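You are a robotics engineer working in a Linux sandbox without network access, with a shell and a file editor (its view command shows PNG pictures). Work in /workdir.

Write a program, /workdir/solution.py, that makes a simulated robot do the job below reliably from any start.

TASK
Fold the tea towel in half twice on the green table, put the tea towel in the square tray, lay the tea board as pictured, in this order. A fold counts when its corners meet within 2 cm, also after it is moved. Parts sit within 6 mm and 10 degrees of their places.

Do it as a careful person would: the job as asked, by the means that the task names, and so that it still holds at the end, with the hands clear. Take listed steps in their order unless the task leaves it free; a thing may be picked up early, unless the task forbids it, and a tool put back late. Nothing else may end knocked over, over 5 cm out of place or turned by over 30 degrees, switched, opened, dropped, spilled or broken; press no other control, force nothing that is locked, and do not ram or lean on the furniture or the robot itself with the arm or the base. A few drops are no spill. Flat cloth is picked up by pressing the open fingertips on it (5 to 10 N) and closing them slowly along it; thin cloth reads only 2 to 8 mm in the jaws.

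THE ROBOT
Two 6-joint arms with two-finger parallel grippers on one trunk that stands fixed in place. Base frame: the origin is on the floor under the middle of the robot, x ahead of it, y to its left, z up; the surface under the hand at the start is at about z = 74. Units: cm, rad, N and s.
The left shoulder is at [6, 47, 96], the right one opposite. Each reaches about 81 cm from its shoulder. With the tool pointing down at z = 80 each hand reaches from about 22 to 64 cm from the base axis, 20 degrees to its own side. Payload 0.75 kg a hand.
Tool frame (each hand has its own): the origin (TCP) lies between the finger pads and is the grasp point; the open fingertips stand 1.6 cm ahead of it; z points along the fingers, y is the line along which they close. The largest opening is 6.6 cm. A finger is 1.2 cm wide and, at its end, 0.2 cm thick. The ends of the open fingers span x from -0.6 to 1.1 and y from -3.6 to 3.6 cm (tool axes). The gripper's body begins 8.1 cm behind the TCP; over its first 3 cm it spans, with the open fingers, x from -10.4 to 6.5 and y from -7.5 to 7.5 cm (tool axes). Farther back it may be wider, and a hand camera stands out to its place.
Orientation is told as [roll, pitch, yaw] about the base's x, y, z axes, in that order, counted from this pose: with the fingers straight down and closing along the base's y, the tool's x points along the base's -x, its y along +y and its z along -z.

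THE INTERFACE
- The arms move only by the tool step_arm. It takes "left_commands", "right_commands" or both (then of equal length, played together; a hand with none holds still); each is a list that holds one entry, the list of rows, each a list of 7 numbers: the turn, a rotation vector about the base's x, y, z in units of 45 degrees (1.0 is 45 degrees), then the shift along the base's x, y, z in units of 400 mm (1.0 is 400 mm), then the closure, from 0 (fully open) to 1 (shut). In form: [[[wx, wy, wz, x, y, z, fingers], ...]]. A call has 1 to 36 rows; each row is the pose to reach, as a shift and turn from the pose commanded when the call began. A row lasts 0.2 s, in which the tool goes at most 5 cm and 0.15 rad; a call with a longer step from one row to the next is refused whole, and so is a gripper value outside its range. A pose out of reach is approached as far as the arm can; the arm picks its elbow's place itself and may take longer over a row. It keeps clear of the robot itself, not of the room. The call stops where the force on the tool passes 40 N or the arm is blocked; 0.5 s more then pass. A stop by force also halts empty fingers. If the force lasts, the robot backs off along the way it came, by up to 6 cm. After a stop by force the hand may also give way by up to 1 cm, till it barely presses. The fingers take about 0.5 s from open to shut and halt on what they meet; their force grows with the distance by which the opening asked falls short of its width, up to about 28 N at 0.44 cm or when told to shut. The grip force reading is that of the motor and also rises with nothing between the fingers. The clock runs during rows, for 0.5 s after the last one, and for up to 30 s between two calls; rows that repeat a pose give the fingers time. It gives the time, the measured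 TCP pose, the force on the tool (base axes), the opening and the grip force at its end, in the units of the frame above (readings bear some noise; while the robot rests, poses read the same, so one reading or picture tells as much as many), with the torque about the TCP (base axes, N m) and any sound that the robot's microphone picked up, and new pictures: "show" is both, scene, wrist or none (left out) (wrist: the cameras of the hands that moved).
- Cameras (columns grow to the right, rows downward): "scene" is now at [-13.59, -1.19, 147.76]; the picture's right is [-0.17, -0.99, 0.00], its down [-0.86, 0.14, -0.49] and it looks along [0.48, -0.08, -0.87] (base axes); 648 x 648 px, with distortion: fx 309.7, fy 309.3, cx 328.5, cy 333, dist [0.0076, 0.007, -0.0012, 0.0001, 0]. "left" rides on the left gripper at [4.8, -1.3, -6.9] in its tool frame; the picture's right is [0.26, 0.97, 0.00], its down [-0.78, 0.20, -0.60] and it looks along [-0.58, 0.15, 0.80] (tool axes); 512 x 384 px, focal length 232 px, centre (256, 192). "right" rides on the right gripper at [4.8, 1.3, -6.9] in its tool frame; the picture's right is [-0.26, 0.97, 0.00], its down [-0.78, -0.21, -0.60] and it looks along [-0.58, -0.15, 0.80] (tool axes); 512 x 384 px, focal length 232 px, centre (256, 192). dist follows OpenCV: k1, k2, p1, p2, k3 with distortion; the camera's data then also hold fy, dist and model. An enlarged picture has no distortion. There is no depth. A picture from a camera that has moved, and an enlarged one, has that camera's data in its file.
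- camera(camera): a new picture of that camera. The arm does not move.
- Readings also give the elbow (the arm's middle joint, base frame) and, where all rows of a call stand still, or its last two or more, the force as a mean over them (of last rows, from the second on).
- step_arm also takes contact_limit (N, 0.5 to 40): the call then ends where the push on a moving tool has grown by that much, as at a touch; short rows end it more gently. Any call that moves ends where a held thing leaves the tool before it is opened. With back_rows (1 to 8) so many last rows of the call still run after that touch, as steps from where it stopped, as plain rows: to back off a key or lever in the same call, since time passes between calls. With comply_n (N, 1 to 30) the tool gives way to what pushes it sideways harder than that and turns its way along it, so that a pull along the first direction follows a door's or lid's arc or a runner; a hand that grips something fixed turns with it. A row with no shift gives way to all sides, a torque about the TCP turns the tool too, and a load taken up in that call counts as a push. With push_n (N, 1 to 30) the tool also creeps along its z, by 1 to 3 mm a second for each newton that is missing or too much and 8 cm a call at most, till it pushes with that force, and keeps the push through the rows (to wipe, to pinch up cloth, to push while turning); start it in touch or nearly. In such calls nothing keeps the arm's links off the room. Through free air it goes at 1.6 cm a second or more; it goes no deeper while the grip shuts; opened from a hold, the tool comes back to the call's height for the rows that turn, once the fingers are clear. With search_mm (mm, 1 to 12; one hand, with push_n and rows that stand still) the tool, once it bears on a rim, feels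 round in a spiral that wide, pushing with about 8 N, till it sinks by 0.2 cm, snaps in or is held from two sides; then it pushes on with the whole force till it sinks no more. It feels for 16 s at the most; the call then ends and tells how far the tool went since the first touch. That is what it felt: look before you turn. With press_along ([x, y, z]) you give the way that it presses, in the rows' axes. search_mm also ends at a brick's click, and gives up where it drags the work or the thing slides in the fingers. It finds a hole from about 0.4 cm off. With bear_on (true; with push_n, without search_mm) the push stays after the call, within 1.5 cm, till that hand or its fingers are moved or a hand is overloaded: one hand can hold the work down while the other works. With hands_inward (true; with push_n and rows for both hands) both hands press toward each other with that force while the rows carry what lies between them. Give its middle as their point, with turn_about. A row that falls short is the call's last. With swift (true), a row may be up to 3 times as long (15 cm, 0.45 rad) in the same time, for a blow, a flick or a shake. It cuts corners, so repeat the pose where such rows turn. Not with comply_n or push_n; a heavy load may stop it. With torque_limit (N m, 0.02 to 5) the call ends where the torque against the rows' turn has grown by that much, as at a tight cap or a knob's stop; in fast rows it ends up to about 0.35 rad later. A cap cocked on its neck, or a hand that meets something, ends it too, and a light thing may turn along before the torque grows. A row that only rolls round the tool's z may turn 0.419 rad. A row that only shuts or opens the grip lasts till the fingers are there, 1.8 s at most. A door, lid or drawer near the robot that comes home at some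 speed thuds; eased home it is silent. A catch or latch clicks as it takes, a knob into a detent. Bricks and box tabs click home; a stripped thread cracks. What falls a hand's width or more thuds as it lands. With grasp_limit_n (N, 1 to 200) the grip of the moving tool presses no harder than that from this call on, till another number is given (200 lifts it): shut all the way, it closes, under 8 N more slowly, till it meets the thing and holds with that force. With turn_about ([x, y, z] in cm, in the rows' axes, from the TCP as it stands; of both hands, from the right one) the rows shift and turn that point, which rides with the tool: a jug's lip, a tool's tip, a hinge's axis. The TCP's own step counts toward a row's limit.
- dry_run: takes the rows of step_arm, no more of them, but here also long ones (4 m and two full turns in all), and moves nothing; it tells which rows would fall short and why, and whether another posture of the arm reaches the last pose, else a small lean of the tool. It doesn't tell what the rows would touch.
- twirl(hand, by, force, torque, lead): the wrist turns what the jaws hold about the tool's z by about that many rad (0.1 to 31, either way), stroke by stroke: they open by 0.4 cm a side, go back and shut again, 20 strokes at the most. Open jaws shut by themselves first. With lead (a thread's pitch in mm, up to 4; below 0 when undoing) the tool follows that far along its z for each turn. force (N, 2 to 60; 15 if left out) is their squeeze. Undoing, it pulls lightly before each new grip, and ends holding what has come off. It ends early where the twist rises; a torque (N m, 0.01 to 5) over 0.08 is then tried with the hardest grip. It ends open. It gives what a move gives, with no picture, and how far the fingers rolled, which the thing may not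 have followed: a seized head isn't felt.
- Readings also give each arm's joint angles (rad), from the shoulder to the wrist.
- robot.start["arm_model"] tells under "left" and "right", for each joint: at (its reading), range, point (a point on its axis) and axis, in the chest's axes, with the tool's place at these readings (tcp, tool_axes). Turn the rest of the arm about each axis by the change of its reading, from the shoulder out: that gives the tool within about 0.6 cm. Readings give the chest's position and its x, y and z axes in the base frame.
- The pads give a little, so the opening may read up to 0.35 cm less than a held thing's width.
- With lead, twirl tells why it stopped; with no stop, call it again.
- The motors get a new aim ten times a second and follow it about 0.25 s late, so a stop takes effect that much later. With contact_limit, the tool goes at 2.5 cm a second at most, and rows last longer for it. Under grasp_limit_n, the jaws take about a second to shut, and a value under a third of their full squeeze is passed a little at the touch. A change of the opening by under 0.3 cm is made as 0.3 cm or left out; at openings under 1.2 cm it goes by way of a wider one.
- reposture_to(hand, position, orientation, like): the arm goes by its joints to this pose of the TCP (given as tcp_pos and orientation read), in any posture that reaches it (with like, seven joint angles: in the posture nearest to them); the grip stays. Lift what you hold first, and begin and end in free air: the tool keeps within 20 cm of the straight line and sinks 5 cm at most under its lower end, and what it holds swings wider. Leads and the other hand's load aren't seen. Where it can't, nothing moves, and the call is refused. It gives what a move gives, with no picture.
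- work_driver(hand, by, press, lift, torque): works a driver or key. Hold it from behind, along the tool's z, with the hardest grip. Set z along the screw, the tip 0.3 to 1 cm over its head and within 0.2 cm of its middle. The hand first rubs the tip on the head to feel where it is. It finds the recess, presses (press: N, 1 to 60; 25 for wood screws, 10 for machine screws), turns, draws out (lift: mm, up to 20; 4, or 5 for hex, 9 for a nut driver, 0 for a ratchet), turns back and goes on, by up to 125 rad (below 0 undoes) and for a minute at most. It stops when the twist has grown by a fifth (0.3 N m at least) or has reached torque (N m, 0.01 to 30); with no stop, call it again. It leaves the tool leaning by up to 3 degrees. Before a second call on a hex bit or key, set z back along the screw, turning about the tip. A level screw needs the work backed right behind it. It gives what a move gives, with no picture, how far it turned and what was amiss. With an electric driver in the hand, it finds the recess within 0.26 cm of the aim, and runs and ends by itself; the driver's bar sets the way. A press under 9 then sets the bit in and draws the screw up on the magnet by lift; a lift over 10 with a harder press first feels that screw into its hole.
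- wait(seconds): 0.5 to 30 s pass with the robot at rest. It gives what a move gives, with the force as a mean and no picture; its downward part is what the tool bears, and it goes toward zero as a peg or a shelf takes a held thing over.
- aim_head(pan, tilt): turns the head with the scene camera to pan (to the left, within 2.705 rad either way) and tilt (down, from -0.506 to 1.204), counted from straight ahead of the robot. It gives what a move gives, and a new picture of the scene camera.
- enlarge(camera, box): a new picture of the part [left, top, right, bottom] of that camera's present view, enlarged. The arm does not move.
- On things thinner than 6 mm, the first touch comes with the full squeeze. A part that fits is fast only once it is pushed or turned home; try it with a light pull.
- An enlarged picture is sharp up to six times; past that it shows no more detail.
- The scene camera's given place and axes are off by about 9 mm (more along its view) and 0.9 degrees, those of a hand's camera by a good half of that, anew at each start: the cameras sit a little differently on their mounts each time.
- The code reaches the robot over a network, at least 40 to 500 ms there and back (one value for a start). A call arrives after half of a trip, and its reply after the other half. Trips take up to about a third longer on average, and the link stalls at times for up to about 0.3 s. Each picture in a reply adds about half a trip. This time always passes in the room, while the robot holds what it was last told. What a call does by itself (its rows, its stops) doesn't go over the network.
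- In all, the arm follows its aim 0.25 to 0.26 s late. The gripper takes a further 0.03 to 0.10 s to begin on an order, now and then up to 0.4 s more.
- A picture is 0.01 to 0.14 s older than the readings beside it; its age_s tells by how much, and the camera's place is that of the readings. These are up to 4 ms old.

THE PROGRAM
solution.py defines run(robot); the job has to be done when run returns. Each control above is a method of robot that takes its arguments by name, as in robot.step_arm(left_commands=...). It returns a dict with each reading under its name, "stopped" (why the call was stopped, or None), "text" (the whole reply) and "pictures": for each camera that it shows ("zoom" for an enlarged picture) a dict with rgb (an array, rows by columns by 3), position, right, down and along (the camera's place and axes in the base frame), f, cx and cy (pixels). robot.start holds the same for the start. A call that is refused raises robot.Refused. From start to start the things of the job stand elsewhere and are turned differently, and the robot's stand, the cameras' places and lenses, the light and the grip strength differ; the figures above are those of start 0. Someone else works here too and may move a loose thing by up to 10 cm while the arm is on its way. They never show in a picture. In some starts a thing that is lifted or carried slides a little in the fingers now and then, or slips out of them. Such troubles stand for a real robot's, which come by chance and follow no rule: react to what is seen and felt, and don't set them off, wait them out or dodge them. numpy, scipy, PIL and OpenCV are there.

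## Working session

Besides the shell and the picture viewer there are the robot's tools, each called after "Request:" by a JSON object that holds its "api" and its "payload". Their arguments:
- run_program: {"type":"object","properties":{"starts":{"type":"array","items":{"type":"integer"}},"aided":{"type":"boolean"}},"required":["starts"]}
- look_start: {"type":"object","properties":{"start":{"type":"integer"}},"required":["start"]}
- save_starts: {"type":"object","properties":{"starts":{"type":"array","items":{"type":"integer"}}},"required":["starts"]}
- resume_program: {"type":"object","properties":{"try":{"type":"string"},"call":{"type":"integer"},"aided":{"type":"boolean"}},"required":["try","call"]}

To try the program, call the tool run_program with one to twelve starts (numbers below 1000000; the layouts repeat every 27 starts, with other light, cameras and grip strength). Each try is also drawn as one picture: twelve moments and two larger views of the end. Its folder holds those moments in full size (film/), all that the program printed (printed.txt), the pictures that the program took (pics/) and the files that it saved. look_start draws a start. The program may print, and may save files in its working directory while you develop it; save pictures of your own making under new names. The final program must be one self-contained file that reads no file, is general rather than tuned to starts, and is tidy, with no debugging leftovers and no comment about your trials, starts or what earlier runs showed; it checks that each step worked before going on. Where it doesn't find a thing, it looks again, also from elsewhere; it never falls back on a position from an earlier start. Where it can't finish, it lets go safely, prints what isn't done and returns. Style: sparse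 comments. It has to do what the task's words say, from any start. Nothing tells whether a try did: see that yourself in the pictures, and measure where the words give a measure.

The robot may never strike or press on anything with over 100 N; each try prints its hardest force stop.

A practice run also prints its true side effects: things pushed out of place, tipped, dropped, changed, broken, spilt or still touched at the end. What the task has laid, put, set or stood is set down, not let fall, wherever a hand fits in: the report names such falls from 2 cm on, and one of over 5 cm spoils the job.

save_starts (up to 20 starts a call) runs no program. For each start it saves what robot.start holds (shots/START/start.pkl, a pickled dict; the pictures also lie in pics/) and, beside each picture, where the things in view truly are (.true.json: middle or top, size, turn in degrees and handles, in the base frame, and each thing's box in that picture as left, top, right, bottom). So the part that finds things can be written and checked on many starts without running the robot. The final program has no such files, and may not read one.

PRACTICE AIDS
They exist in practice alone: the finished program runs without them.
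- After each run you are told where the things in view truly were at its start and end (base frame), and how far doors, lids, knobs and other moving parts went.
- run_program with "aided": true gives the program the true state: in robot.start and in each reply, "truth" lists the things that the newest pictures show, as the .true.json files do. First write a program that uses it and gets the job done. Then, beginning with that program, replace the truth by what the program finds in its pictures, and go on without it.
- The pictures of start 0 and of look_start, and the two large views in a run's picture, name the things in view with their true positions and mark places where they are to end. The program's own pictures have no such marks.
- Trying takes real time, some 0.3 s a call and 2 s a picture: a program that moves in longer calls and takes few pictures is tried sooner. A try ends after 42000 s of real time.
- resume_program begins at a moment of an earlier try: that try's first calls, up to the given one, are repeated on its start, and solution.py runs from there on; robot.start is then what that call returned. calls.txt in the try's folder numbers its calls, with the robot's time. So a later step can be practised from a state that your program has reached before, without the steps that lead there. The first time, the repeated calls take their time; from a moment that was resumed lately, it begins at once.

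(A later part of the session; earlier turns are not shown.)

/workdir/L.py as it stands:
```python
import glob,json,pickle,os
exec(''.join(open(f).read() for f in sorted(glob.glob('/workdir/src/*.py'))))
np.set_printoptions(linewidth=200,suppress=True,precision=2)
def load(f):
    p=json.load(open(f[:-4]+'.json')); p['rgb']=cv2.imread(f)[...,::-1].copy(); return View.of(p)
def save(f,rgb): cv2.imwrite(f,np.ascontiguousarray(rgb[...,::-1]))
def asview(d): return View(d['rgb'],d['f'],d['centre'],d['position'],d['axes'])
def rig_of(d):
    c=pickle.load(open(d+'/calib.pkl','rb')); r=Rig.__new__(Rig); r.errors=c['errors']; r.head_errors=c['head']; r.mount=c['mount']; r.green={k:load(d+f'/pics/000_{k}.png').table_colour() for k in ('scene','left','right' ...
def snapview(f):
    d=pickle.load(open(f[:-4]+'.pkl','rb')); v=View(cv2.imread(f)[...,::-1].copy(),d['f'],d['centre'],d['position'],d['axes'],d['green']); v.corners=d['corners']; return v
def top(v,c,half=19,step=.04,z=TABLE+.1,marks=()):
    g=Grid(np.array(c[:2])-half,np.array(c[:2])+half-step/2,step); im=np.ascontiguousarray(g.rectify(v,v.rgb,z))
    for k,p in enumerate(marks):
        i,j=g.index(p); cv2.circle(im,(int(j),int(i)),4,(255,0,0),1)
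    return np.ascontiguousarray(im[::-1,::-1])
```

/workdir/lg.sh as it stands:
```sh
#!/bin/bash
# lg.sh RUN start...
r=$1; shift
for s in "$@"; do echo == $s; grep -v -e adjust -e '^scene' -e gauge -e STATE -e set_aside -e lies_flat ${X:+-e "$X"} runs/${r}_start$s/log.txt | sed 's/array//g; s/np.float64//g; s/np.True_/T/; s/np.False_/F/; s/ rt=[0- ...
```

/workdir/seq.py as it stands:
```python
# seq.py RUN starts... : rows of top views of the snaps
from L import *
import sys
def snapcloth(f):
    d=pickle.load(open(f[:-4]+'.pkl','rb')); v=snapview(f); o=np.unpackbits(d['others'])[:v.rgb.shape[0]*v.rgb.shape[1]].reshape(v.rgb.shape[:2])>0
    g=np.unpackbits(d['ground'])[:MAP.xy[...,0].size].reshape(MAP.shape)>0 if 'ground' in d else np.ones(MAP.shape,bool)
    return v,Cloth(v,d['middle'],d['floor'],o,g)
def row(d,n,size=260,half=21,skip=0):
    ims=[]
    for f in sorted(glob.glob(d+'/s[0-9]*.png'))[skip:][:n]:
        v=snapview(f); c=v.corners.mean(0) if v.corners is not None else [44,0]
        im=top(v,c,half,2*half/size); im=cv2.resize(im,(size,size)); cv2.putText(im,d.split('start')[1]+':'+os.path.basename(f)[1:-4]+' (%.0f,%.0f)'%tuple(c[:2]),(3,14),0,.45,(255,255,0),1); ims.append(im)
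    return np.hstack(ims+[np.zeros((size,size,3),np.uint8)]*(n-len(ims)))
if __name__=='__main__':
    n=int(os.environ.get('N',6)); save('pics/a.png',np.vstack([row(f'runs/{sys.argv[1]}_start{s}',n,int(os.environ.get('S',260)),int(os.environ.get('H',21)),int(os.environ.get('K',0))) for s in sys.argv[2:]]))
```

View /workdir/pics/a.png

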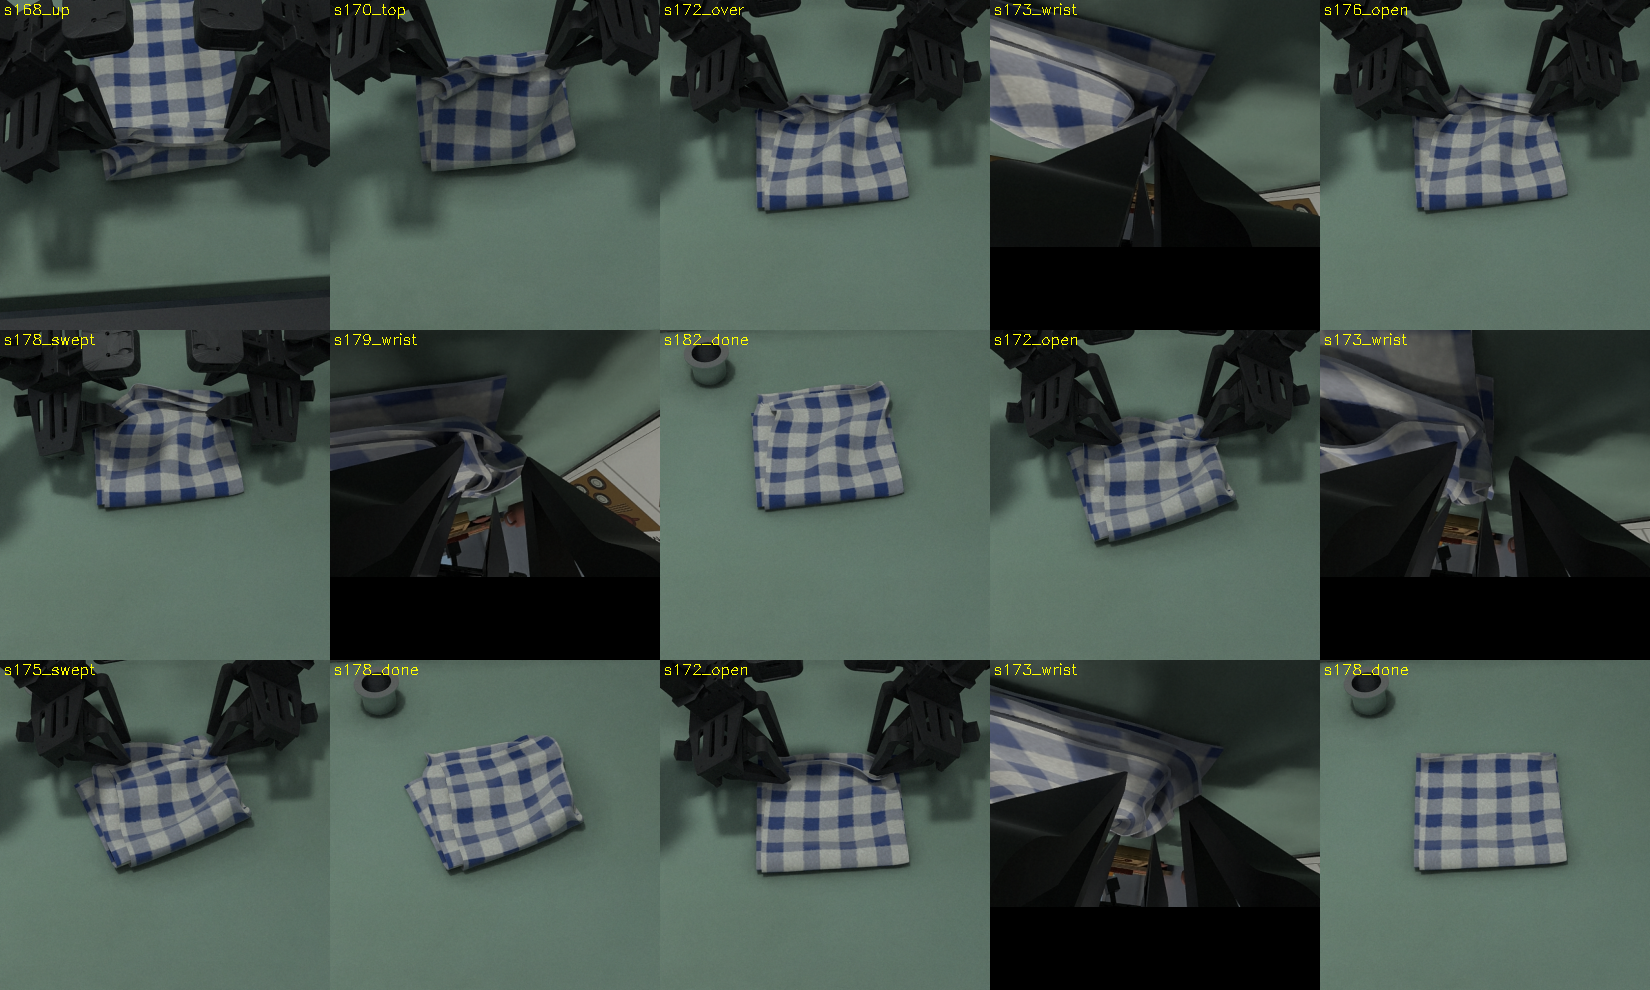

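```bash
cd /workdir; N=7 S=280 H=19 K=7 python3 seq.py 069 21 8 1 6; for s in 21 8; do X=zzzz W=150 ./lg.sh 069 $s | grep -v SNAP | head -70; done
```

```text
== 21
zone [44. -3.2]
 area 0.40 ears []
#75-82 t=124.6 fetch -> True
 area 0.43 ears []
 plan 26.4 (1, F)
#93 t=140.3 pinch True [('left', ([47.78, 5.37]), 292, 30, 'tip-aim', ([-0.05, -0.26, 0.26]), 0.18), ('right', ([49.32, -8.08]), 66, 36, 'tip-aim', ([
#95-99 t=150.0 stretch -> 18.93
#100-104 t=166.3 unpinch [3. 0.] -> None
 area 0.86 ears [3]
 slide [('left', ([ 34.58, -14.44]), (0.63), ([-3.7 , 0.18])), ('right', ([ 55.43, -15.46]), (0.21), ([ 3.7 , -0.18]))]
#110-117 t=187.2 smooth {} -> True
 area 0.95 ears [3]
 slide [('left', ([56.05, 7.42]), (0.38), ([ 2.16, -0.32])), ('right', ([33.85, 10.73]), (0.52), ([-2.16, 0.32]))]
#123-130 t=207.3 smooth {frozenset({1, 2}): (4.799624773663883)} -> True
 area 0.97 ears []
 slide [('left', ([ 31.83, -13.94]), (0.52), ([-2.15, 0.18])), ('right', ([ 55.48, -15.96]), (0.21), ([ 2.15, -0.18]))]
#136-143 t=226.7 smooth {frozenset({1, 2}): (4.799624773663883), frozenset -> True
 area 0.99 ears []
>>> flat after 5 t 231.1 [27.8, 28.0, 28.1, 28.2, 39.3, 40.0]
 halving right 2.45040696493076 [('left', ([31.79, -9.3 , 75. ]), ([ 0.49, -0.04, -0.87])), ('right', ([55.61, -9.3 , 75. ]), ([ 0.1 , 0.27, -0.96]))]
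#154 t=243.2 pinch True [('left', ([45.63, 9.32]), -94, 0, 'tip-aim', ([-0.43, 0.25, 0.05]), 0.21), ('right', ([ 43.59, -14.8 ]), -94, 0, 'tip-aim', (
#149-160 t=263.6 fold_once -> True
LAYERS [3, 0, 1, 2]
 area 0.49 ears []
>>> fold1 right near T-A [1.1 2.8 0. ] far U-B [1.6 2.2 0. ] top 3.2
 area 0.49 ears []
#172-172 t=272.3 fetch -> False
 plan 32.1 (-1, F)
#177 t=291.5 pinch True [('left', ([55.8 , -0.44]), 155, -30, 'tip-aim', ([ 0.15, -0.36, 0.53]), 0.5), ('right', ([33.54, -0.4 ]), 361, 36, 'tip-aim',
#179-181 t=301.8 stretch -> 22.56
#182-186 t=318.3 unpinch [-3. -0.] -> None
 area 0.42 ears []
 plan 30.1 (-1, F)
#197 t=338.4 pinch True [('left', ([36.48, 4.34]), -86, 30, 'tip-aim', ([-0.14, -0.33, 0.51]), 0.85), ('right', ([ 34.38, -12.38]), 86, 12, 'tip-aim',
#199-201 t=346.2 stretch -> 17.80
 [call 202 stopped] stopped in row 29 (left hand): the held thing left the tool; the commanded pose is now the
#202-206 t=360.6 put_down -> None
 area 0.72 ears []
 plan 35.9 (1, F)
#217 t=381.3 pinch True [('left', ([47.93, 4.3 ]), 298, 22, 'tip-aim', ([ 0.39, -0. , 0.21]), 0.36), ('right', ([ 52.71, -11.3 ]), 103, 30, 'tip-aim',
#219-221 t=389.6 stretch -> 17.15
#222-226 t=406.0 unpinch [3. 0.] -> None
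 area 0.90 ears [3]
 slide [('left', ([ 35.9 , -15.19]), (0.63), ([-3.19, -0.18])), ('right', ([ 57.69, -13.93]), (0.38), ([3.19, 0.18]))]
#232-239 t=426.6 smooth {} -> True
 area 0.99 ears []
 slide [('left', ([56.88, 8.63]), (0.38), ([-0.12, 2.55])), ('right', ([ 57.99, -14.38]), (0.38), ([ 0.12, -2.55]))]
#245-252 t=445.7 smooth {frozenset({1, 2}): (3.781875517328114)} -> True
 area 0.98 ears []
 slide [('left', ([55.83, 11.02]), (0.21), ([2.27, 0.13])), ('right', ([32.3 , 9.69]), (0.38), ([-2.27, -0.13]))]
#258-265 t=466.7 smooth {frozenset({1, 2}): (3.781875517328114), frozenset -> True
 area 0.99 ears []
>>> flat after 6 t 471.2 [27.9, 27.9, 27.9, 28.2, 39.4, 39.6]
 halving right 2.403883204693046 [('left', ([31.61, -9.3 , 75. ]), ([ 0.49, -0.04, -0.87])), ('right', ([55.79, -9.3 , 75. ]), ([ 0.11, 0.28, -0.95]))
#276 t=481.9 pinch True [('left', ([44.21, 9.94]), -86, 0, 'tip-aim', ([-0.21, -0.08, 0.04]), 0.22), ('right', ([ 46.15, -14.57]), -86, 0, 'tip-aim', 
#271-282 t=500.8 fold_once -> True
LAYERS [1, 2, 3, 0]
 area 0.50 ears []
>>> fold1 right near T-A [0.4 0.9 0.2] far U-B [0. 0.4 0.3] top 1.6
#293 t=516.7 pinch True [('right', ([43.69, -8.3 ]), 88, 32, 'tip-aim', ([0.07, 0.27, 0.5 ]), 0.18)]
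#300 t=530.0 pinch True [('left', ([43.82, 1.2 ]), -92, 41, 'tip-aim', ([ 0.06, -0.15, 0.34]), 0.28)]
#288-306 t=545.8 fold_again -> True
 area 0.26 ears []
>>> fold2 [2.2, 0.4] 3.6 T(-0.9,-1.3,z0.2) A(2.4,-0.5,z0.1) B(-0.6,0.8,z0.1) U(-0.8,1.1,z0.1) top 3.7
 drawing 8.69277000007413 Grip(xy=([40.69, 8.67]), yaw=(-1.5981816377958231), pitch=(0.20943951023931956), tilt=-0.28, floor=74.0) [0.72 0.69]
 area 0.26 ears []
 drawing 1.2783947449613644 Grip(xy=([40.69, 8.69]), yaw=(-1.5958860227051792), pitch=(0.20943951023931956), tilt=-0.28, floor=74.0) [0.3 0.95]
#372 t=629.6 pinch True [('left', ([40.69, 8.69]), -91, 12, 'tip-aim', ([-0.42, 0.42, 0.57]), 0.78)]
#312-377 t=643.8 to_tray -> True
== 8
zone [44. -6.4]
 area 0.34 ears []
#111-118 t=181.9 fetch -> True
 area 0.35 ears []
 plan 23.5 (1, F)
#129 t=197.2 pinch True [('left', ([48.33, 3.99]), 298, 30, 'tip-aim', ([ 0.31, -0. , 0.29]), 0.17), ('right', ([48.3 , -7.67]), 74, 42, 'tip-aim', ([
#131-137 t=210.0 stretch -> 20.76
#138-142 t=226.4 unpinch [3. 0.] -> None
 area 0.95 ears []
 slide [('left', ([ 33.5, -18.2]), (0.73), ([-2.29, -0. ])), ('right', ([ 56.99, -18.18]), (0.21), ([2.29, 0. ]))]
#148-155 t=246.7 smooth {} -> True
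 area 0.98 ears []
 slide [('left', ([57. , 6.12]), (0.38), ([ 1.81, -0.02])), ('right', ([32.59, 6.37]), (0.21), ([-1.81, 0.02]))]
#161-168 t=266.3 smooth {frozenset({1, 2}): (1.97126954709897)} -> True
 area 0.98 ears []
 slide [('left', ([ 33.57, -18.63]), (0.73), ([-1.85, -0.02])), ('right', ([ 57.9 , -18.34]), (0.21), ([1.85, 0.02]))]
#174-181 t=285.8 smooth {frozenset({1, 2}): (1.97126954709897), frozenset( -> True
 area 0.99 ears []
>>> flat after 5 t 290.2 [27.9, 28.1, 28.1, 28.3, 39.3, 40.2]
 halving right 2.7519564487104233 [('left', ([ 31.84, -10.5 , 75. ]), ([ 0.51, -0.09, -0.86])), ('right', ([ 55.56, -10.5 , 75. ]), ([ 0.08, 0.26, -0.
#192 t=306.7 pinch True [('left', ([45.4 , 5.82]), -88, 12, 'tip-aim', ([0.29, 0.03, 0.16]), 0.23), ('right', ([ 46.03, -18.29]), -88, 0, 'tip-aim', (
#187-198 t=326.0 fold_once -> True
LAYERS [3, 0, 1, 2]
 area 0.51 ears []
>>> fold1 right near T-A [1. 1.2 0.1] far U-B [1. 0.2 0. ] top 1.7
#209 t=341.8 pinch True [('right', ([44.5 , -9.91]), 92, 32, 'tip-aim', ([0.15, 0.02, 0.44]), 0.26)]
#216 t=359.1 pinch True [('left', ([43.86, -0.3 ]), -88, 41, 'tip-aim', ([0.03, 0.02, 0.36]), 0.69)]
#204-222 t=374.5 fold_again -> True
 area 0.26 ears []
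>>> fold2 [2.2, 0.4] 6.2 T(0.7,-1.0,z0.6) A(2.7,-0.2,z0.1) B(-0.2,0.1,z0.1) U(-3.3,1.3,z0.1) top 3.0
 area 0.26 ears []
#234-241 t=397.7 fetch -> True
 area 0.27 ears []
 plan 17.6 (1, F)
#257 t=423.3 pinch True [('left', ([40.65, 2.09]), 350, 42, 'tip-aim', ([ 0.17, -0.07, 0.64]), 0.23), ('right', ([48.89, -3.78]), 97, 30, 'tip-aim', (
#259-260 t=431.3 stretch -> 9.64
#261-265 t=447.6 unpinch [3. 0.] -> None
 area 0.36 ears []
 plan 23.3 (1, F)
#281 t=476.4 pinch True [('left', ([55.36, -4.07]), 295, 48, 'tip-aim', ([ 0.1 , -0.09, 0.37]), 0.2), ('right', ([ 41.36, -16.89]), 32, 12, 'tip-aim',
#283-286 t=485.9 stretch -> 24.15
#287-291 t=502.5 unpinch [3. 0.] -> None
 area 0.54 ears []
 plan 30.8 (-1, T)
#302 t=518.8 pinch True [('left', ([51.49, 4.08]), -103, 30, 'tip-aim', ([-0.29, 0. , 0.29]), 0.2), ('right', ([40.46, -9.35]), 54, 12, 'tip-aim', ([ 
#305-309 t=540.4 unpinch [-3. -0.] -> None
 area 0.84 ears [0, 1]
 slide [('left', ([33.91, 4.67]), (0.21), ([0.34, 2.68])), ('right', ([ 31.36, -15.19]), (0.21), ([-0.34, -2.68]))]
#315-322 t=557.8 smooth {} -> True
 area 0.85 ears []
 slide [('left', ([55.65, 6.3 ]), (0.52), ([ 4.29, -0.24])), ('right', ([35.82, 7.43]), (0.52), ([-4.29, 0.24]))]
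#328-335 t=578.6 smooth {frozenset({0, 1}): (2.810366549224689)} -> True
 area 0.95 ears []
 slide [('left', ([ 30.44, -16.68]), (0.63), ([-1.99, 0.09])), ('right', ([ 54.6 , -17.81]), (0.21), ([ 1.99, -0.09]))]
#341-348 t=597.5 smooth {frozenset({0, 1}): (2.810366549224689), frozenset -> True
 area 0.96 ears []
>>> flat after 7 t 601.8 [27.9, 27.9, 27.9, 27.9, 39.4, 39.5]
 halving right 2.6726129765806887 [('left', ([32.1, -8.5, 75. ]), ([ 0.48, -0.01, -0.88])), ('right', ([55.3, -8.5, 75. ]), ([ 0.11, 0.28, -0.95]))]
#359 t=614.0 pinch True [('left', ([43.83, 6.49]), -91, 0, 'tip-aim', ([-0.15, 0.21, 0.11]), 0.23), ('right', ([ 43.49, -17.11]), -91, 0, 'tip-aim', (
#354-365 t=633.7 fold_once -> True
LAYERS [2, 3, 0, 1]
 area 0.48 ears []
>>> fold1 right near T-A [-1.3 4.5 -0.2] far U-B [0. 0.5 0.1] top 2.4
```

View /workdir/pics/a.png

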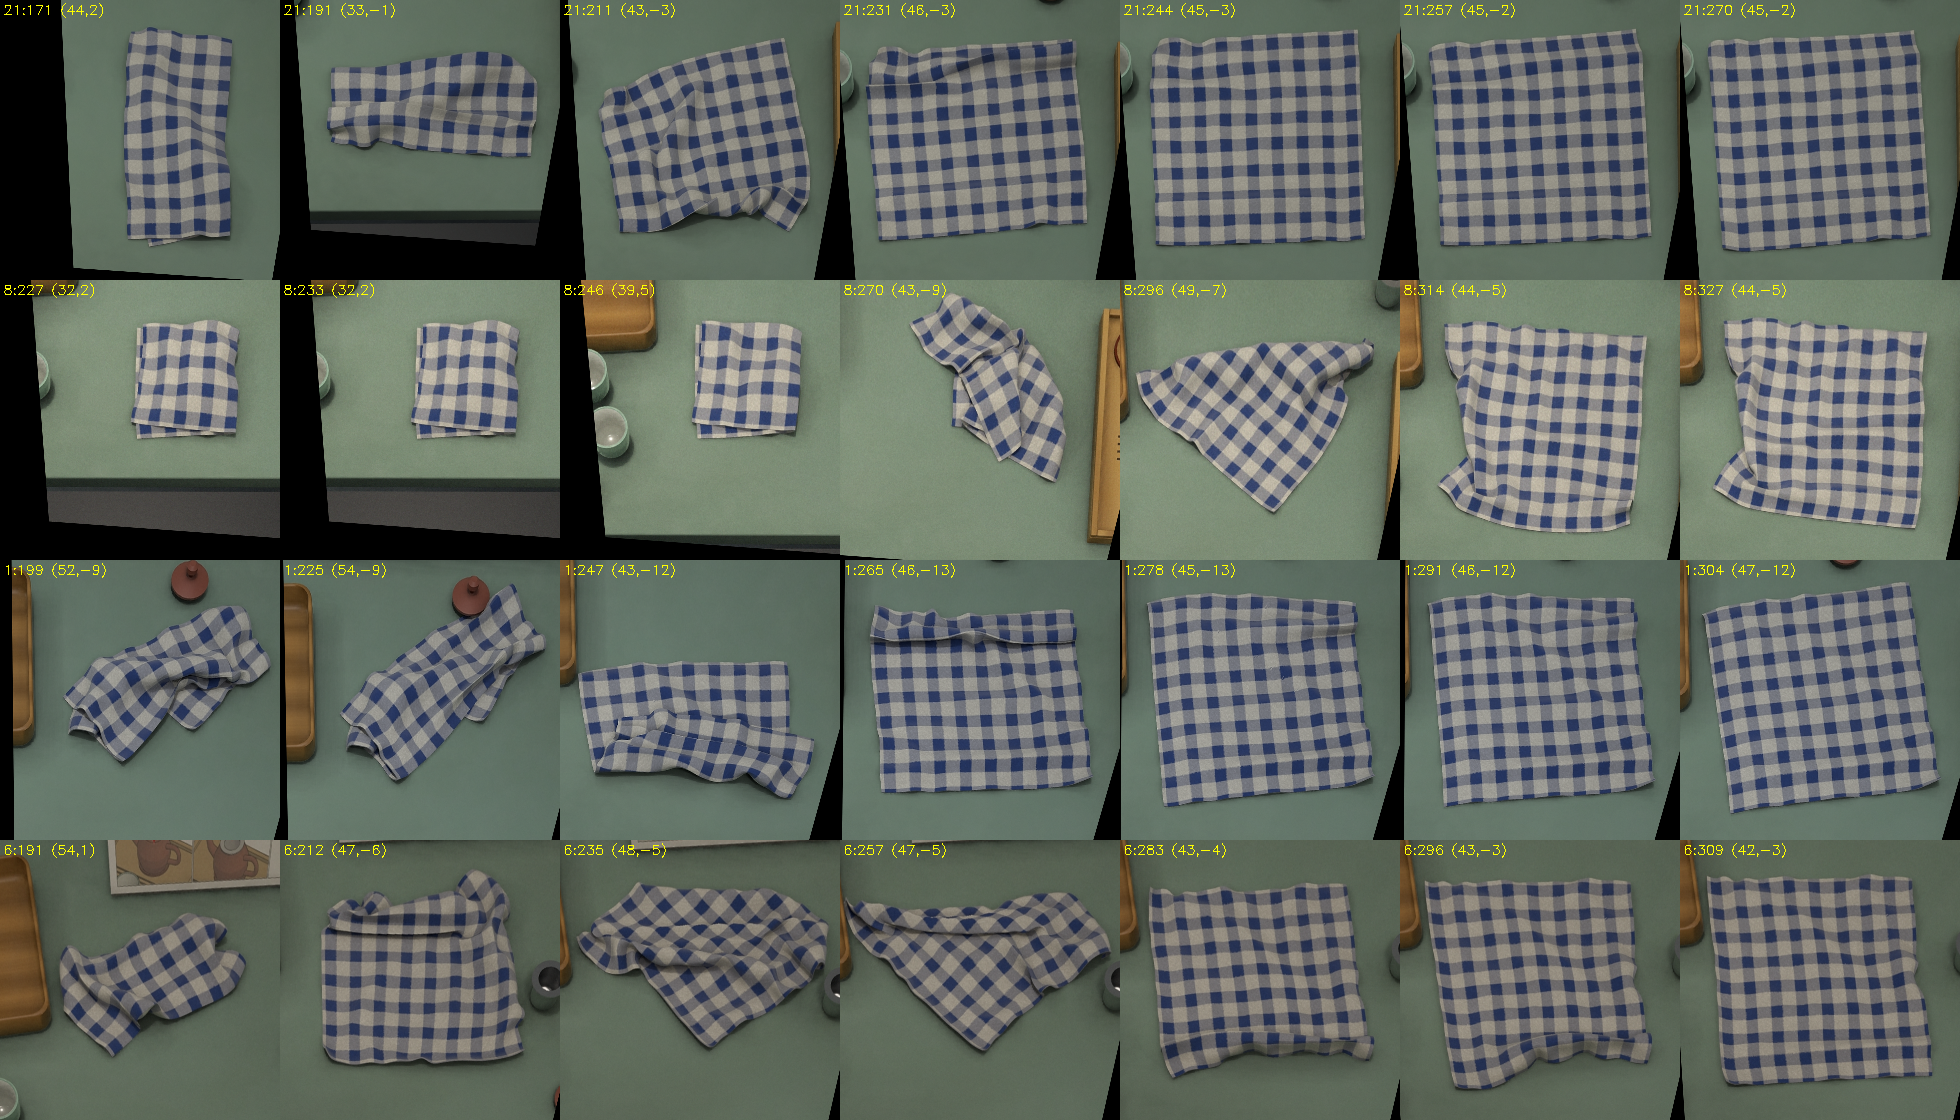

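```bash
cd /workdir; for s in 1 2 3 5 6 7 8 10 11 14 17 21; do echo "== $s $(grep -c set_aside runs/069_start$s/log.txt) $(grep SNAP runs/069_start$s/log.txt | cut -d' ' -f2,3 | head -9 | tr '\n' ' ')"; done; nproc; uptime; sed -n 1,260p src/a_core.py
```

```text
== 1 4 t=137.2 rt=438 t=157.3 rt=545 t=202.5 rt=912 t=224.0 rt=1024 t=243.0 rt=1129 t=280.2 rt=1380 t=284.8 rt=1401 t=334.3 rt=1861 t=379.1 rt=2451 
== 2 4 t=123.8 rt=406 t=143.4 rt=536 t=191.2 rt=956 t=240.5 rt=1347 t=285.1 rt=1734 t=326.1 rt=2160 t=375.3 rt=2654 t=412.0 rt=3029 t=453.2 rt=3427 
== 3 4 t=128.4 rt=427 t=146.4 rt=547 t=195.3 rt=936 t=214.7 rt=1029 t=233.8 rt=1126 t=252.1 rt=1210 t=269.2 rt=1292 t=305.1 rt=1563 t=353.2 rt=2045 
== 5 4 t=133.7 rt=434 t=153.5 rt=560 t=212.2 rt=1093 t=232.7 rt=1210 t=253.0 rt=1294 t=271.3 rt=1380 t=306.9 rt=1684 t=358.5 rt=2220 t=363.1 rt=2242 
== 6 3 t=123.6 rt=385 t=146.0 rt=525 t=202.3 rt=992 t=223.9 rt=1105 t=244.2 rt=1190 t=285.4 rt=1482 t=290.9 rt=1500 t=348.8 rt=2146 t=399.8 rt=2766 
== 7 4 t=129.0 rt=408 t=147.7 rt=525 t=196.9 rt=940 t=215.9 rt=1022 t=236.4 rt=1135 t=254.4 rt=1205 t=273.0 rt=1282 t=310.1 rt=1565 t=357.3 rt=2090 
== 8 5 t=162.5 rt=516 t=182.9 rt=633 t=227.4 rt=1012 t=247.7 rt=1108 t=267.3 rt=1191 t=286.8 rt=1272 t=327.0 rt=1564 t=375.5 rt=1985 t=379.6 rt=2004 
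== 10 4 t=167.1 rt=531 t=192.8 rt=664 t=262.6 rt=1357 t=285.4 rt=1479 t=307.9 rt=1568 t=333.0 rt=1676 t=357.8 rt=1780 t=380.6 rt=1908 t=434.2 rt=2420 
== 11 5 t=154.0 rt=498 t=173.8 rt=606 t=226.5 rt=1122 t=275.6 rt=1490 t=295.1 rt=1582 t=313.8 rt=1668 t=350.4 rt=2006 t=404.9 rt=2596 t=426.8 rt=2730 
== 14 4 t=124.8 rt=402 t=144.4 rt=519 t=187.3 rt=871 t=206.6 rt=962 t=226.9 rt=1039 t=245.8 rt=1148 t=265.0 rt=1239 t=283.6 rt=1316 t=325.0 rt=1640 
== 17 3 t=103.5 rt=343 t=122.8 rt=444 t=167.6 rt=841 t=188.9 rt=945 t=206.6 rt=1040 t=226.1 rt=1143 t=243.4 rt=1231 t=259.5 rt=1304 t=308.6 rt=1713 
== 21 6 t=106.2 rt=342 t=125.7 rt=457 t=167.3 rt=766 t=188.4 rt=874 t=208.5 rt=962 t=227.8 rt=1040 t=264.6 rt=1306 t=269.0 rt=1322 t=319.3 rt=1792 
2
 16:36:18 up 17:35,  0 users,  load average: 0.00, 0.00, 0.00
"""Fold the tea towel twice, put it in the tray, then lay the tea board. Units: cm, rad, N."""
from dataclasses import dataclass, replace
from functools import cache, cached_property
from itertools import islice, permutations, product

import cv2
import numpy as np
from scipy import ndimage
from scipy.optimize import least_squares
from scipy.sparse import coo_matrix
from scipy.sparse.csgraph import dijkstra
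from scipy.spatial.distance import cdist
from scipy.spatial.transform import Rotation

TABLE = 74.0
HANDS = ("left", "right")
SHOULDER = {"left": np.array([6.0, 47.0, 96.0]), "right": np.array([6.0, -47.0, 96.0])}
UPPER_ARM, FOREARM, HAND_LENGTH = 30.585, 30.0, 20.0
TIP = 1.6
JAW = 6.6
UP = np.array([0.0, 0.0, 1.0])
FINGERS_DOWN = np.diag([-1.0, 1.0, -1.0])
FLANGE = np.array([[0.0, 0.0, 1.0], [0.0, 1.0, 0.0], [-1.0, 0.0, 0.0]])
WORK_AREA = (16.0, -70.0), (90.0, 56.0)
PARK = {"left": np.array([30.0, 45.0, 104.0]), "right": np.array([26.0, -52.0, 104.0])}


class Trouble(Exception):
    """A step did not work out."""


# ---------------------------------------------------------------- geometry

def norm(v):
    return np.linalg.norm(v, axis=-1)


def unit(v):
    return v / np.maximum(norm(v), 1e-9)[..., None]


def wrap(angle):
    return (angle + np.pi) % (2 * np.pi) - np.pi


def heading(angle):
    return np.stack([np.cos(angle), np.sin(angle)], -1)


def angle_of(v):
    return np.arctan2(v[..., 1], v[..., 0])


def at(xy, z):
    xy = np.asarray(xy, float)[..., :2]
    return np.concatenate([xy, np.broadcast_to(z, xy.shape[:-1])[..., None]], -1)


def turn(vector):
    return cv2.Rodrigues(np.array(vector, float))[0]


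def turn_vector(matrix):
    return Rotation.from_matrix(matrix).as_rotvec()


def rx(a):
    return turn([a, 0, 0])


def ry(a):
    return turn([0, a, 0])


def rz(a):
    return turn([0, 0, a])


def tool(yaw, lean=0.0, toward=0.0):
    """Tool axes: turned by yaw about the vertical, then the fingers leant toward a heading."""
    return turn([lean * np.sin(toward), -lean * np.cos(toward), 0]) @ rz(yaw) @ FINGERS_DOWN


def bearing(hand, point):
    return angle_of(np.asarray(point)[:2] - SHOULDER[hand][:2])


def lean_and_yaw(hand, position, axes):
    """Split tool axes into a lean vector and a yaw on the branch that the wrist can roll to."""
    side = np.cross(-UP, axes[:, 2])
    lean = unit(side) * np.arctan2(norm(side), -axes[2, 2])
    yaw = angle_of((turn(-lean) @ axes @ FINGERS_DOWN)[:, 0])
    waist = bearing(hand, position - HAND_LENGTH * axes[:, 2])
    return np.append(lean[:2], waist + wrap(yaw - waist))


def forward(hand, q):
    waist = rz(q[0])
    forearm = waist @ ry(q[1] + q[2] - np.pi / 2)
    wrist = SHOULDER[hand] + UPPER_ARM * (waist @ ry(q[1]))[:, 2] + FOREARM * forearm[:, 0]
    axes = forearm @ rx(q[3]) @ ry(q[4]) @ rx(q[5]) @ FLANGE
    return wrist + HAND_LENGTH * axes[:, 2], axes


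def inverse(hand, position, axes):
    wrist = position - HAND_LENGTH * axes[:, 2] - SHOULDER[hand]
    waist = angle_of(wrist)
    cosine = (wrist @ wrist - UPPER_ARM ** 2 - FOREARM ** 2) / (2 * UPPER_ARM * FOREARM)
    elbow = np.arccos(np.clip(cosine, -1, 1))
    shoulder = (np.arctan2(norm(wrist[:2]), wrist[2])
                - np.arctan2(FOREARM * np.sin(elbow), UPPER_ARM + FOREARM * np.cos(elbow)))
    m = (rz(waist) @ ry(shoulder + elbow - np.pi / 2)).T @ axes @ FLANGE.T
    return np.array([waist, shoulder, elbow, np.arctan2(m[1, 0], -m[2, 0]),
                     np.arccos(np.clip(m[0, 0], -1, 1)), np.arctan2(m[0, 1], m[0, 2])])


# An arm's errors: six encoder offsets, turn and shift of its camera, shift and tilt of its base, the shoulder's sag.
ARM_SPREAD = np.r_[0.012, 0.008, 0.008, 0.04, 0.03, 0.05, [0.007] * 3, [0.4] * 3, 0.45, 0.25, 0.12, 0.003, 0.003, 0.001]
ARM_USUAL = np.r_[np.zeros(17), 0.0015]


def joint_errors(q, errors):
    moment = np.sin(q[1]) + 0.7 * np.sin(q[1] + q[2]) + 0.2 * np.sin(q[1] + q[2] + q[4])
    return errors[:6] + [0, errors[17] * moment, 0, 0, 0, 0]


def true_pose(hand, position, axes, errors):
    q = inverse(hand, position, axes)
    position, axes = forward(hand, q + joint_errors(q, errors))
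    tilt = turn([errors[15], errors[16], 0])
    return SHOULDER[hand] + errors[12:15] + tilt @ (position - SHOULDER[hand]), tilt @ axes


def nominal_pose(hand, position, axes, errors):
    tilt = turn([errors[15], errors[16], 0]).T
    q = inverse(hand, SHOULDER[hand] + tilt @ (position - SHOULDER[hand] - errors[12:15]), tilt @ axes)
    return forward(hand, q - joint_errors(q, errors))


def friction(q):
    """How far each joint trails its aim while it slides."""
    return np.array([0.0027, 0.0128 + 0.0116 * abs(np.sin(q[1])), 0.008, 0.0015, 0.004, 0.0026])


def sag(q):
    return np.array([0.0, 0.03 * np.sin(q[1]), 0.0, 0.0, 0.0, 0.0])


def within_limits(aims):
    """Split the steps of all hands where one is too long for a row."""
    split = {hand: rows[:1] for hand, rows in aims.items()}
    for k in range(len(next(iter(aims.values()))) - 1):
        steps = {hand: (rows[k + 1][0] - rows[k][0], turn_vector(rows[k + 1][1] @ rows[k][1].T))
                 for hand, rows in aims.items()}
        count = 1 + int(max(max(norm(shift) / 4.9, norm(spin) / 0.147) for shift, spin in steps.values()))
        for hand, (shift, spin) in steps.items():
            position, axes, _ = aims[hand][k]
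            split[hand] += [(position + part * shift, turn(part * spin) @ axes, aims[hand][k + 1][2])
                            for part in np.arange(1, count + 1) / count]
    return split


def strain(hand, position, axes):
    """How near a pose is to the arm's limits: 0 is easy, above 1 is out of reach."""
    q = inverse(hand, position, axes)
    stretch = norm(position - HAND_LENGTH * axes[:, 2] - SHOULDER[hand])
    return max(0.0, (stretch - 55) / 4.3, (21 - stretch) / 4, (q[1] - 1.25) / 0.14, (abs(q[3]) - 1.0) / 0.6,
               (q[4] - 1.8) / 0.27, (0.45 - q[4]) / 0.25, (abs(q[5]) - 2.2) / 0.6)


def lean_to_reach(hand, point, stretch=58.0):
    """The least outward lean that brings the TCP to a point."""
    toward = bearing(hand, point)
    for lean in np.arange(0, 1.3, 0.02):
        if norm(point - HAND_LENGTH * tool(0, lean, toward)[:, 2] - SHOULDER[hand]) < stretch:
            break
    return lean


def reaching(hand, point, yaw):
    return tool(yaw, lean_to_reach(hand, point), bearing(hand, point))


# ---------------------------------------------------------------- pictures

class View:
    """A picture with its pinhole camera; axes holds right, down and along as columns."""

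    def __init__(self, rgb, f, centre, position, axes, green=None):
        self.rgb, self.f, self.centre = rgb, f, np.asarray(centre, float)
        self.position, self.axes, self.green = position, axes, green

    @classmethod
    def of(cls, picture):
        u, _, v = np.linalg.svd(np.stack([picture[k] for k in ("right", "down", "along")], 1))
        return cls(picture["rgb"], picture["f"], [picture["cx"] - 0.5, picture["cy"] - 0.5],
                   np.array(picture["position"], float), u @ v)

    def placed(self, position, axes, green=None):
        return View(self.rgb, self.f, self.centre, position, axes, green)

    def table_colour(self):
        colours = Grid(*WORK_AREA, 0.5).rectify(self, self.rgb, TABLE).reshape(-1, 3).astype(np.float32)
        red, green, blue = colours.T
        return np.median(colours[(2 * green > 1.06 * (red + blue)) & (green > 0.95 * red) & (green > 40)], 0) + 2

    @cached_property
    def levels(self):
        """Log colours, with the green table at zero."""
        return np.log((cv2.GaussianBlur(self.rgb.astype(np.float32), (0, 0), 1.0) + 2) / self.green)

    @cached_property
    def tones(self):
        light = self.levels[..., 1]
        red, blue = self.levels[..., 0] - light, self.levels[..., 2] - light
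        grey = (red > 0.06) & (red < 0.3) & (blue > -0.08) & (blue < 0.3)
        clay = (red > 0.4) & (red + blue > 0.33)
        cloth = (red + blue > 0.12) & (red < 0.26) & (blue > 0.0)
        masks = {"green": np.hypot(red, blue) < 0.085, "clay": clay, "dark clay": clay & (light < -1.45),
                 "wood": (blue < -0.25) & (np.abs(red + blue) < 0.2), "white": grey & (light > -0.45),
                 "steel": grey | ((light < -1.2) & (red < 0.4) & (blue > -0.1)), "cloth": cloth,
                 "blue": cloth & (blue > 0.125), "navy": cloth & (blue > 0.33), "lit": light > -0.4,
                 "seen": self.rgb.max(-1) > 0}
        return {name: mask.astype(np.float32) for name, mask in masks.items()}

    def project(self, points):
        local = (points - self.position) @ self.axes
        return self.centre + self.f * local[..., :2] / np.maximum(local[..., 2:], 0.1)

    def ray(self, pixels):
        return at((np.asarray(pixels) - self.centre) / self.f, 1.0) @ self.axes.T

    def on_plane(self, pixels, z):
        rays = self.ray(pixels)
        return self.position + rays * ((z - self.position[2]) / np.minimum(rays[..., 2:], -1e-3))

    def pixels_per_cm(self, points):
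        return self.f / np.maximum((points - self.position) @ self.axes[:, 2], 0.1)

    def inside(self, pixels, margin=1):
        return np.all((pixels >= margin) & (pixels < np.array(self.rgb.shape[1::-1]) - 1 - margin), -1)


def sample(image, pixels):
    pixels = np.asarray(pixels, np.float32)
    return cv2.remap(image, pixels[..., 0], pixels[..., 1], cv2.INTER_LINEAR)


def disc(radius):
    size = 2 * int(round(radius)) + 1
    return cv2.getStructuringElement(cv2.MORPH_ELLIPSE, (size, size))


def grown(mask, radius):
    return cv2.dilate(np.uint8(mask), disc(radius)) > 0


def shrunk(mask, radius):
    return cv2.erode(np.uint8(mask), disc(radius)) > 0
```

```bash
cd /workdir; N=9 S=220 H=20 K=1 python3 seq.py 069 2 11 10 17; cp pics/a.png pics/b.png;  N=9 S=220 H=20 K=10 python3 seq.py 069 2 11 10 17; python3 -c "
import cv2,numpy as np
a=cv2.imread('pics/b.png');b=cv2.imread('pics/a.png');cv2.imwrite('pics/a.png',np.vstack([x for k in range(4) for x in (a[k*220:k*220+220],b[k*220:k*220+220])]))"; for s in 2 11 10 17; do X=zzzz W=110 ./lg.sh 069 $s | grep -v -e SNAP -e unpinch -e 'smooth {' | sed 's/slide .*/slide/; s/pinch True.*/pinch/' | tr '\n' '|' | cut -c1-2300; echo; done
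```

```text
== 2|zone [43.6 0. ]| area 0.33 ears []|#91-98 t=142.5 fetch -> True| area 0.34 ears []| plan 21.7 (1, F)|#109 t=162.9 pinch|#111-115 t=174.2 stretch -> 17.35| area 0.76 ears []| plan 29.5 (-1, T)|#136 t=218.8 pinch| area 0.64 ears []| plan 29.5 (-1, F)|#154 t=257.8 pinch|#156-159 t=266.3 stretch -> 15.00| area 0.57 ears []| plan 26.1 (1, F)|#176 t=299.4 pinch|#178-182 t=309.0 stretch -> 19.33| area 0.71 ears []| plan 29.9 (-1, T)|#203 t=352.7 pinch| area 0.71 ears []| plan 28.4 (1, T)|#221 t=390.0 pinch| area 0.72 ears []| plan 29.5 (-1, T)|#239 t=431.4 pinch| area 0.68 ears []| plan 28.9 (1, T)|#257 t=472.3 pinch| area 0.69 ears []| plan 31.0 (-1, F)|#275 t=513.3 pinch|#277-279 t=520.6 stretch -> 15.79| area 0.67 ears []| plan 29.9 (-1, F)|#300 t=563.9 pinch|#302-304 t=571.5 stretch -> 17.10| area 0.59 ears []|>>> trouble the towel could not be spread|

== 11|zone [44. -7.6]| area 0.33 ears []|#109-116 t=172.8 fetch -> True| area 0.26 ears []| plan 13.4 (1, F)|#127 t=195.4 pinch|#129-135 t=209.4 stretch -> 23.64| area 0.75 ears []| plan 39.6 (-1, F)|#151 t=248.6 pinch|#153-155 t=258.3 stretch -> 20.23| area 0.85 ears [0, 2]| slide| area 0.88 ears [2]| slide| area 0.86 ears []| plan 34.3 (1, T)|#197 t=328.4 pinch| area 0.70 ears []| plan 26.8 (-1, F)|#220 t=378.2 pinch|#222-226 t=387.7 stretch -> 16.76| area 0.83 ears [0]| slide| area 0.92 ears [0, 1]| slide| area 0.95 ears [0]| slide| area 0.96 ears [1]| slide| area 0.96 ears []|#289-289 t=488.6 comb -> False| plan 39.9 (1, T)|#294 t=505.5 pinch| area 0.76 ears []| plan 29.2 (-1, F)|#312 t=548.0 pinch|#314-316 t=555.8 stretch -> 15.53| area 0.82 ears [0, 3]| slide| area 0.91 ears [0, 3]| slide| area 0.94 ears [0]| slide| area 0.95 ears [0]| slide| area 0.95 ears []|>>> enough|

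== 10|zone [43.2 -4. ]| area 0.34 ears []|#91-98 t=191.4 fetch -> True| area 0.34 ears []| plan 22.5 (1, F)|#114 t=228.3 pinch|#116-122 t=243.4 stretch -> 20.80| area 0.78 ears [3]| slide| area 0.82 ears []| slide| area 0.89 ears []| slide| area 0.99 ears [1]| slide| area 0.98 ears [1]| slide| area 0.98 ears []| plan 39.9 (1, T)|#203 t=408.8 pinch| area 0.92 ears [3]| slide| area 0.98 ears [3]| slide|#229-236 t=484.1 swivel 1 -> True| area 0.96 ears []| slide| area 0.80 ears []| slide|#229-262 t=532.4 comb -> True| area 0.99 ears []|>>> flat after 12 t 539.2 [27.9, 27.9, 28.0, 28.6, 39.7, 39.8]| halving right 2.8955550235993153 [('left', ([28.98, -6.1 , 75. ]), ([ 0.36, 0.09, -0.93])), ('right', ([52.82|#273 t=557.2 pinch|#268-279 t=578.7 fold_once -> True|LAYERS [2, 3, 0, 1]| area 0.49 ears []|>>> fold1 right near T-A [-0.1 1.6 -0.2] far U-B [-0.7 0.6 0.7] top 2.4|#290 t=607.9 pinch|#297 t=623.8 pinch|#285-303 t=641.2 fold_again -> True| area 0.27 ears []|>>> fold2 [2.2, 0.4] 5.0 T(1.2,-0.7,z0.1) A(1.4,0.5,z0.3) B(1.1,0.5,z0.1) U(-3.5,-0.3,z0.1) top 2.9|

== 17|zone [43.2 -5.6]| area 0.31 ears []|#75-82 t=121.8 fetch -> True| area 0.35 ears []| plan 21.9 (1, F)|#93 t=136.9 pinch|#95-102 t=150.2 stretch -> 19.63| area 0.83 ears [3]| slide| area 0.92 ears [3]| slide| area 0.96 ears [3]| slide| area 0.96 ears [3]| slide| area 0.97 ears [3]| slide| area 0.97 ears [3]| plan 40.0 (-1, T)|#188 t=286.9 pinch| area 0.92 ears [3]| slide| area 0.96 ears [3]| slide| area 0.97 ears [3]| slide| area 0.97 ears [3]| slide| area 0.98 ears [3]| slide| area 0.98 ears [3]| plan 39.8 (-1, T)|#271 t=420.5 pinch| area 0.91 ears [3]| slide| area 0.96 ears [3]| slide| area 0.99 ears [3]| slide| area 0.98 ears [3]| slide| area 0.98 ears [3]|#336-336 t=521.0 swivel 1 -> False|#336-336 t=521.0 comb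 -> False| plan 33.9 (1, T)|#341 t=540.6 pinch| area 0.81 ears [2]| slide| area 0.88 ears []| slide| area 0.94 ears [3]| slide| area 0.95 ears [3]| slide| area 0.99 ears [3]|#406-406 t=637.2 swivel 1 -> False|#406-406 t=637.2 comb -> False|>>> flat after 23 t 637.2 [26.6, 26.7, 27.1, 28.6, 36.3, 40.5]| halving right 2.850397499760353 [('left', ([30.94, -7.7 , 75. ]), ([ 0.46, 0.03, -0.89])), ('right', ([54.86,|#411 t=649.1 pinch|#406-418 t=669.4 fold_once -> True|LAYERS [3, 0, 1, 2]| area 0.51 ears []|>>> fold1 right near T-A [ 2.4 -1.3 2.7] far U-B [0.8 0.2 0.1] top 2.8|
```

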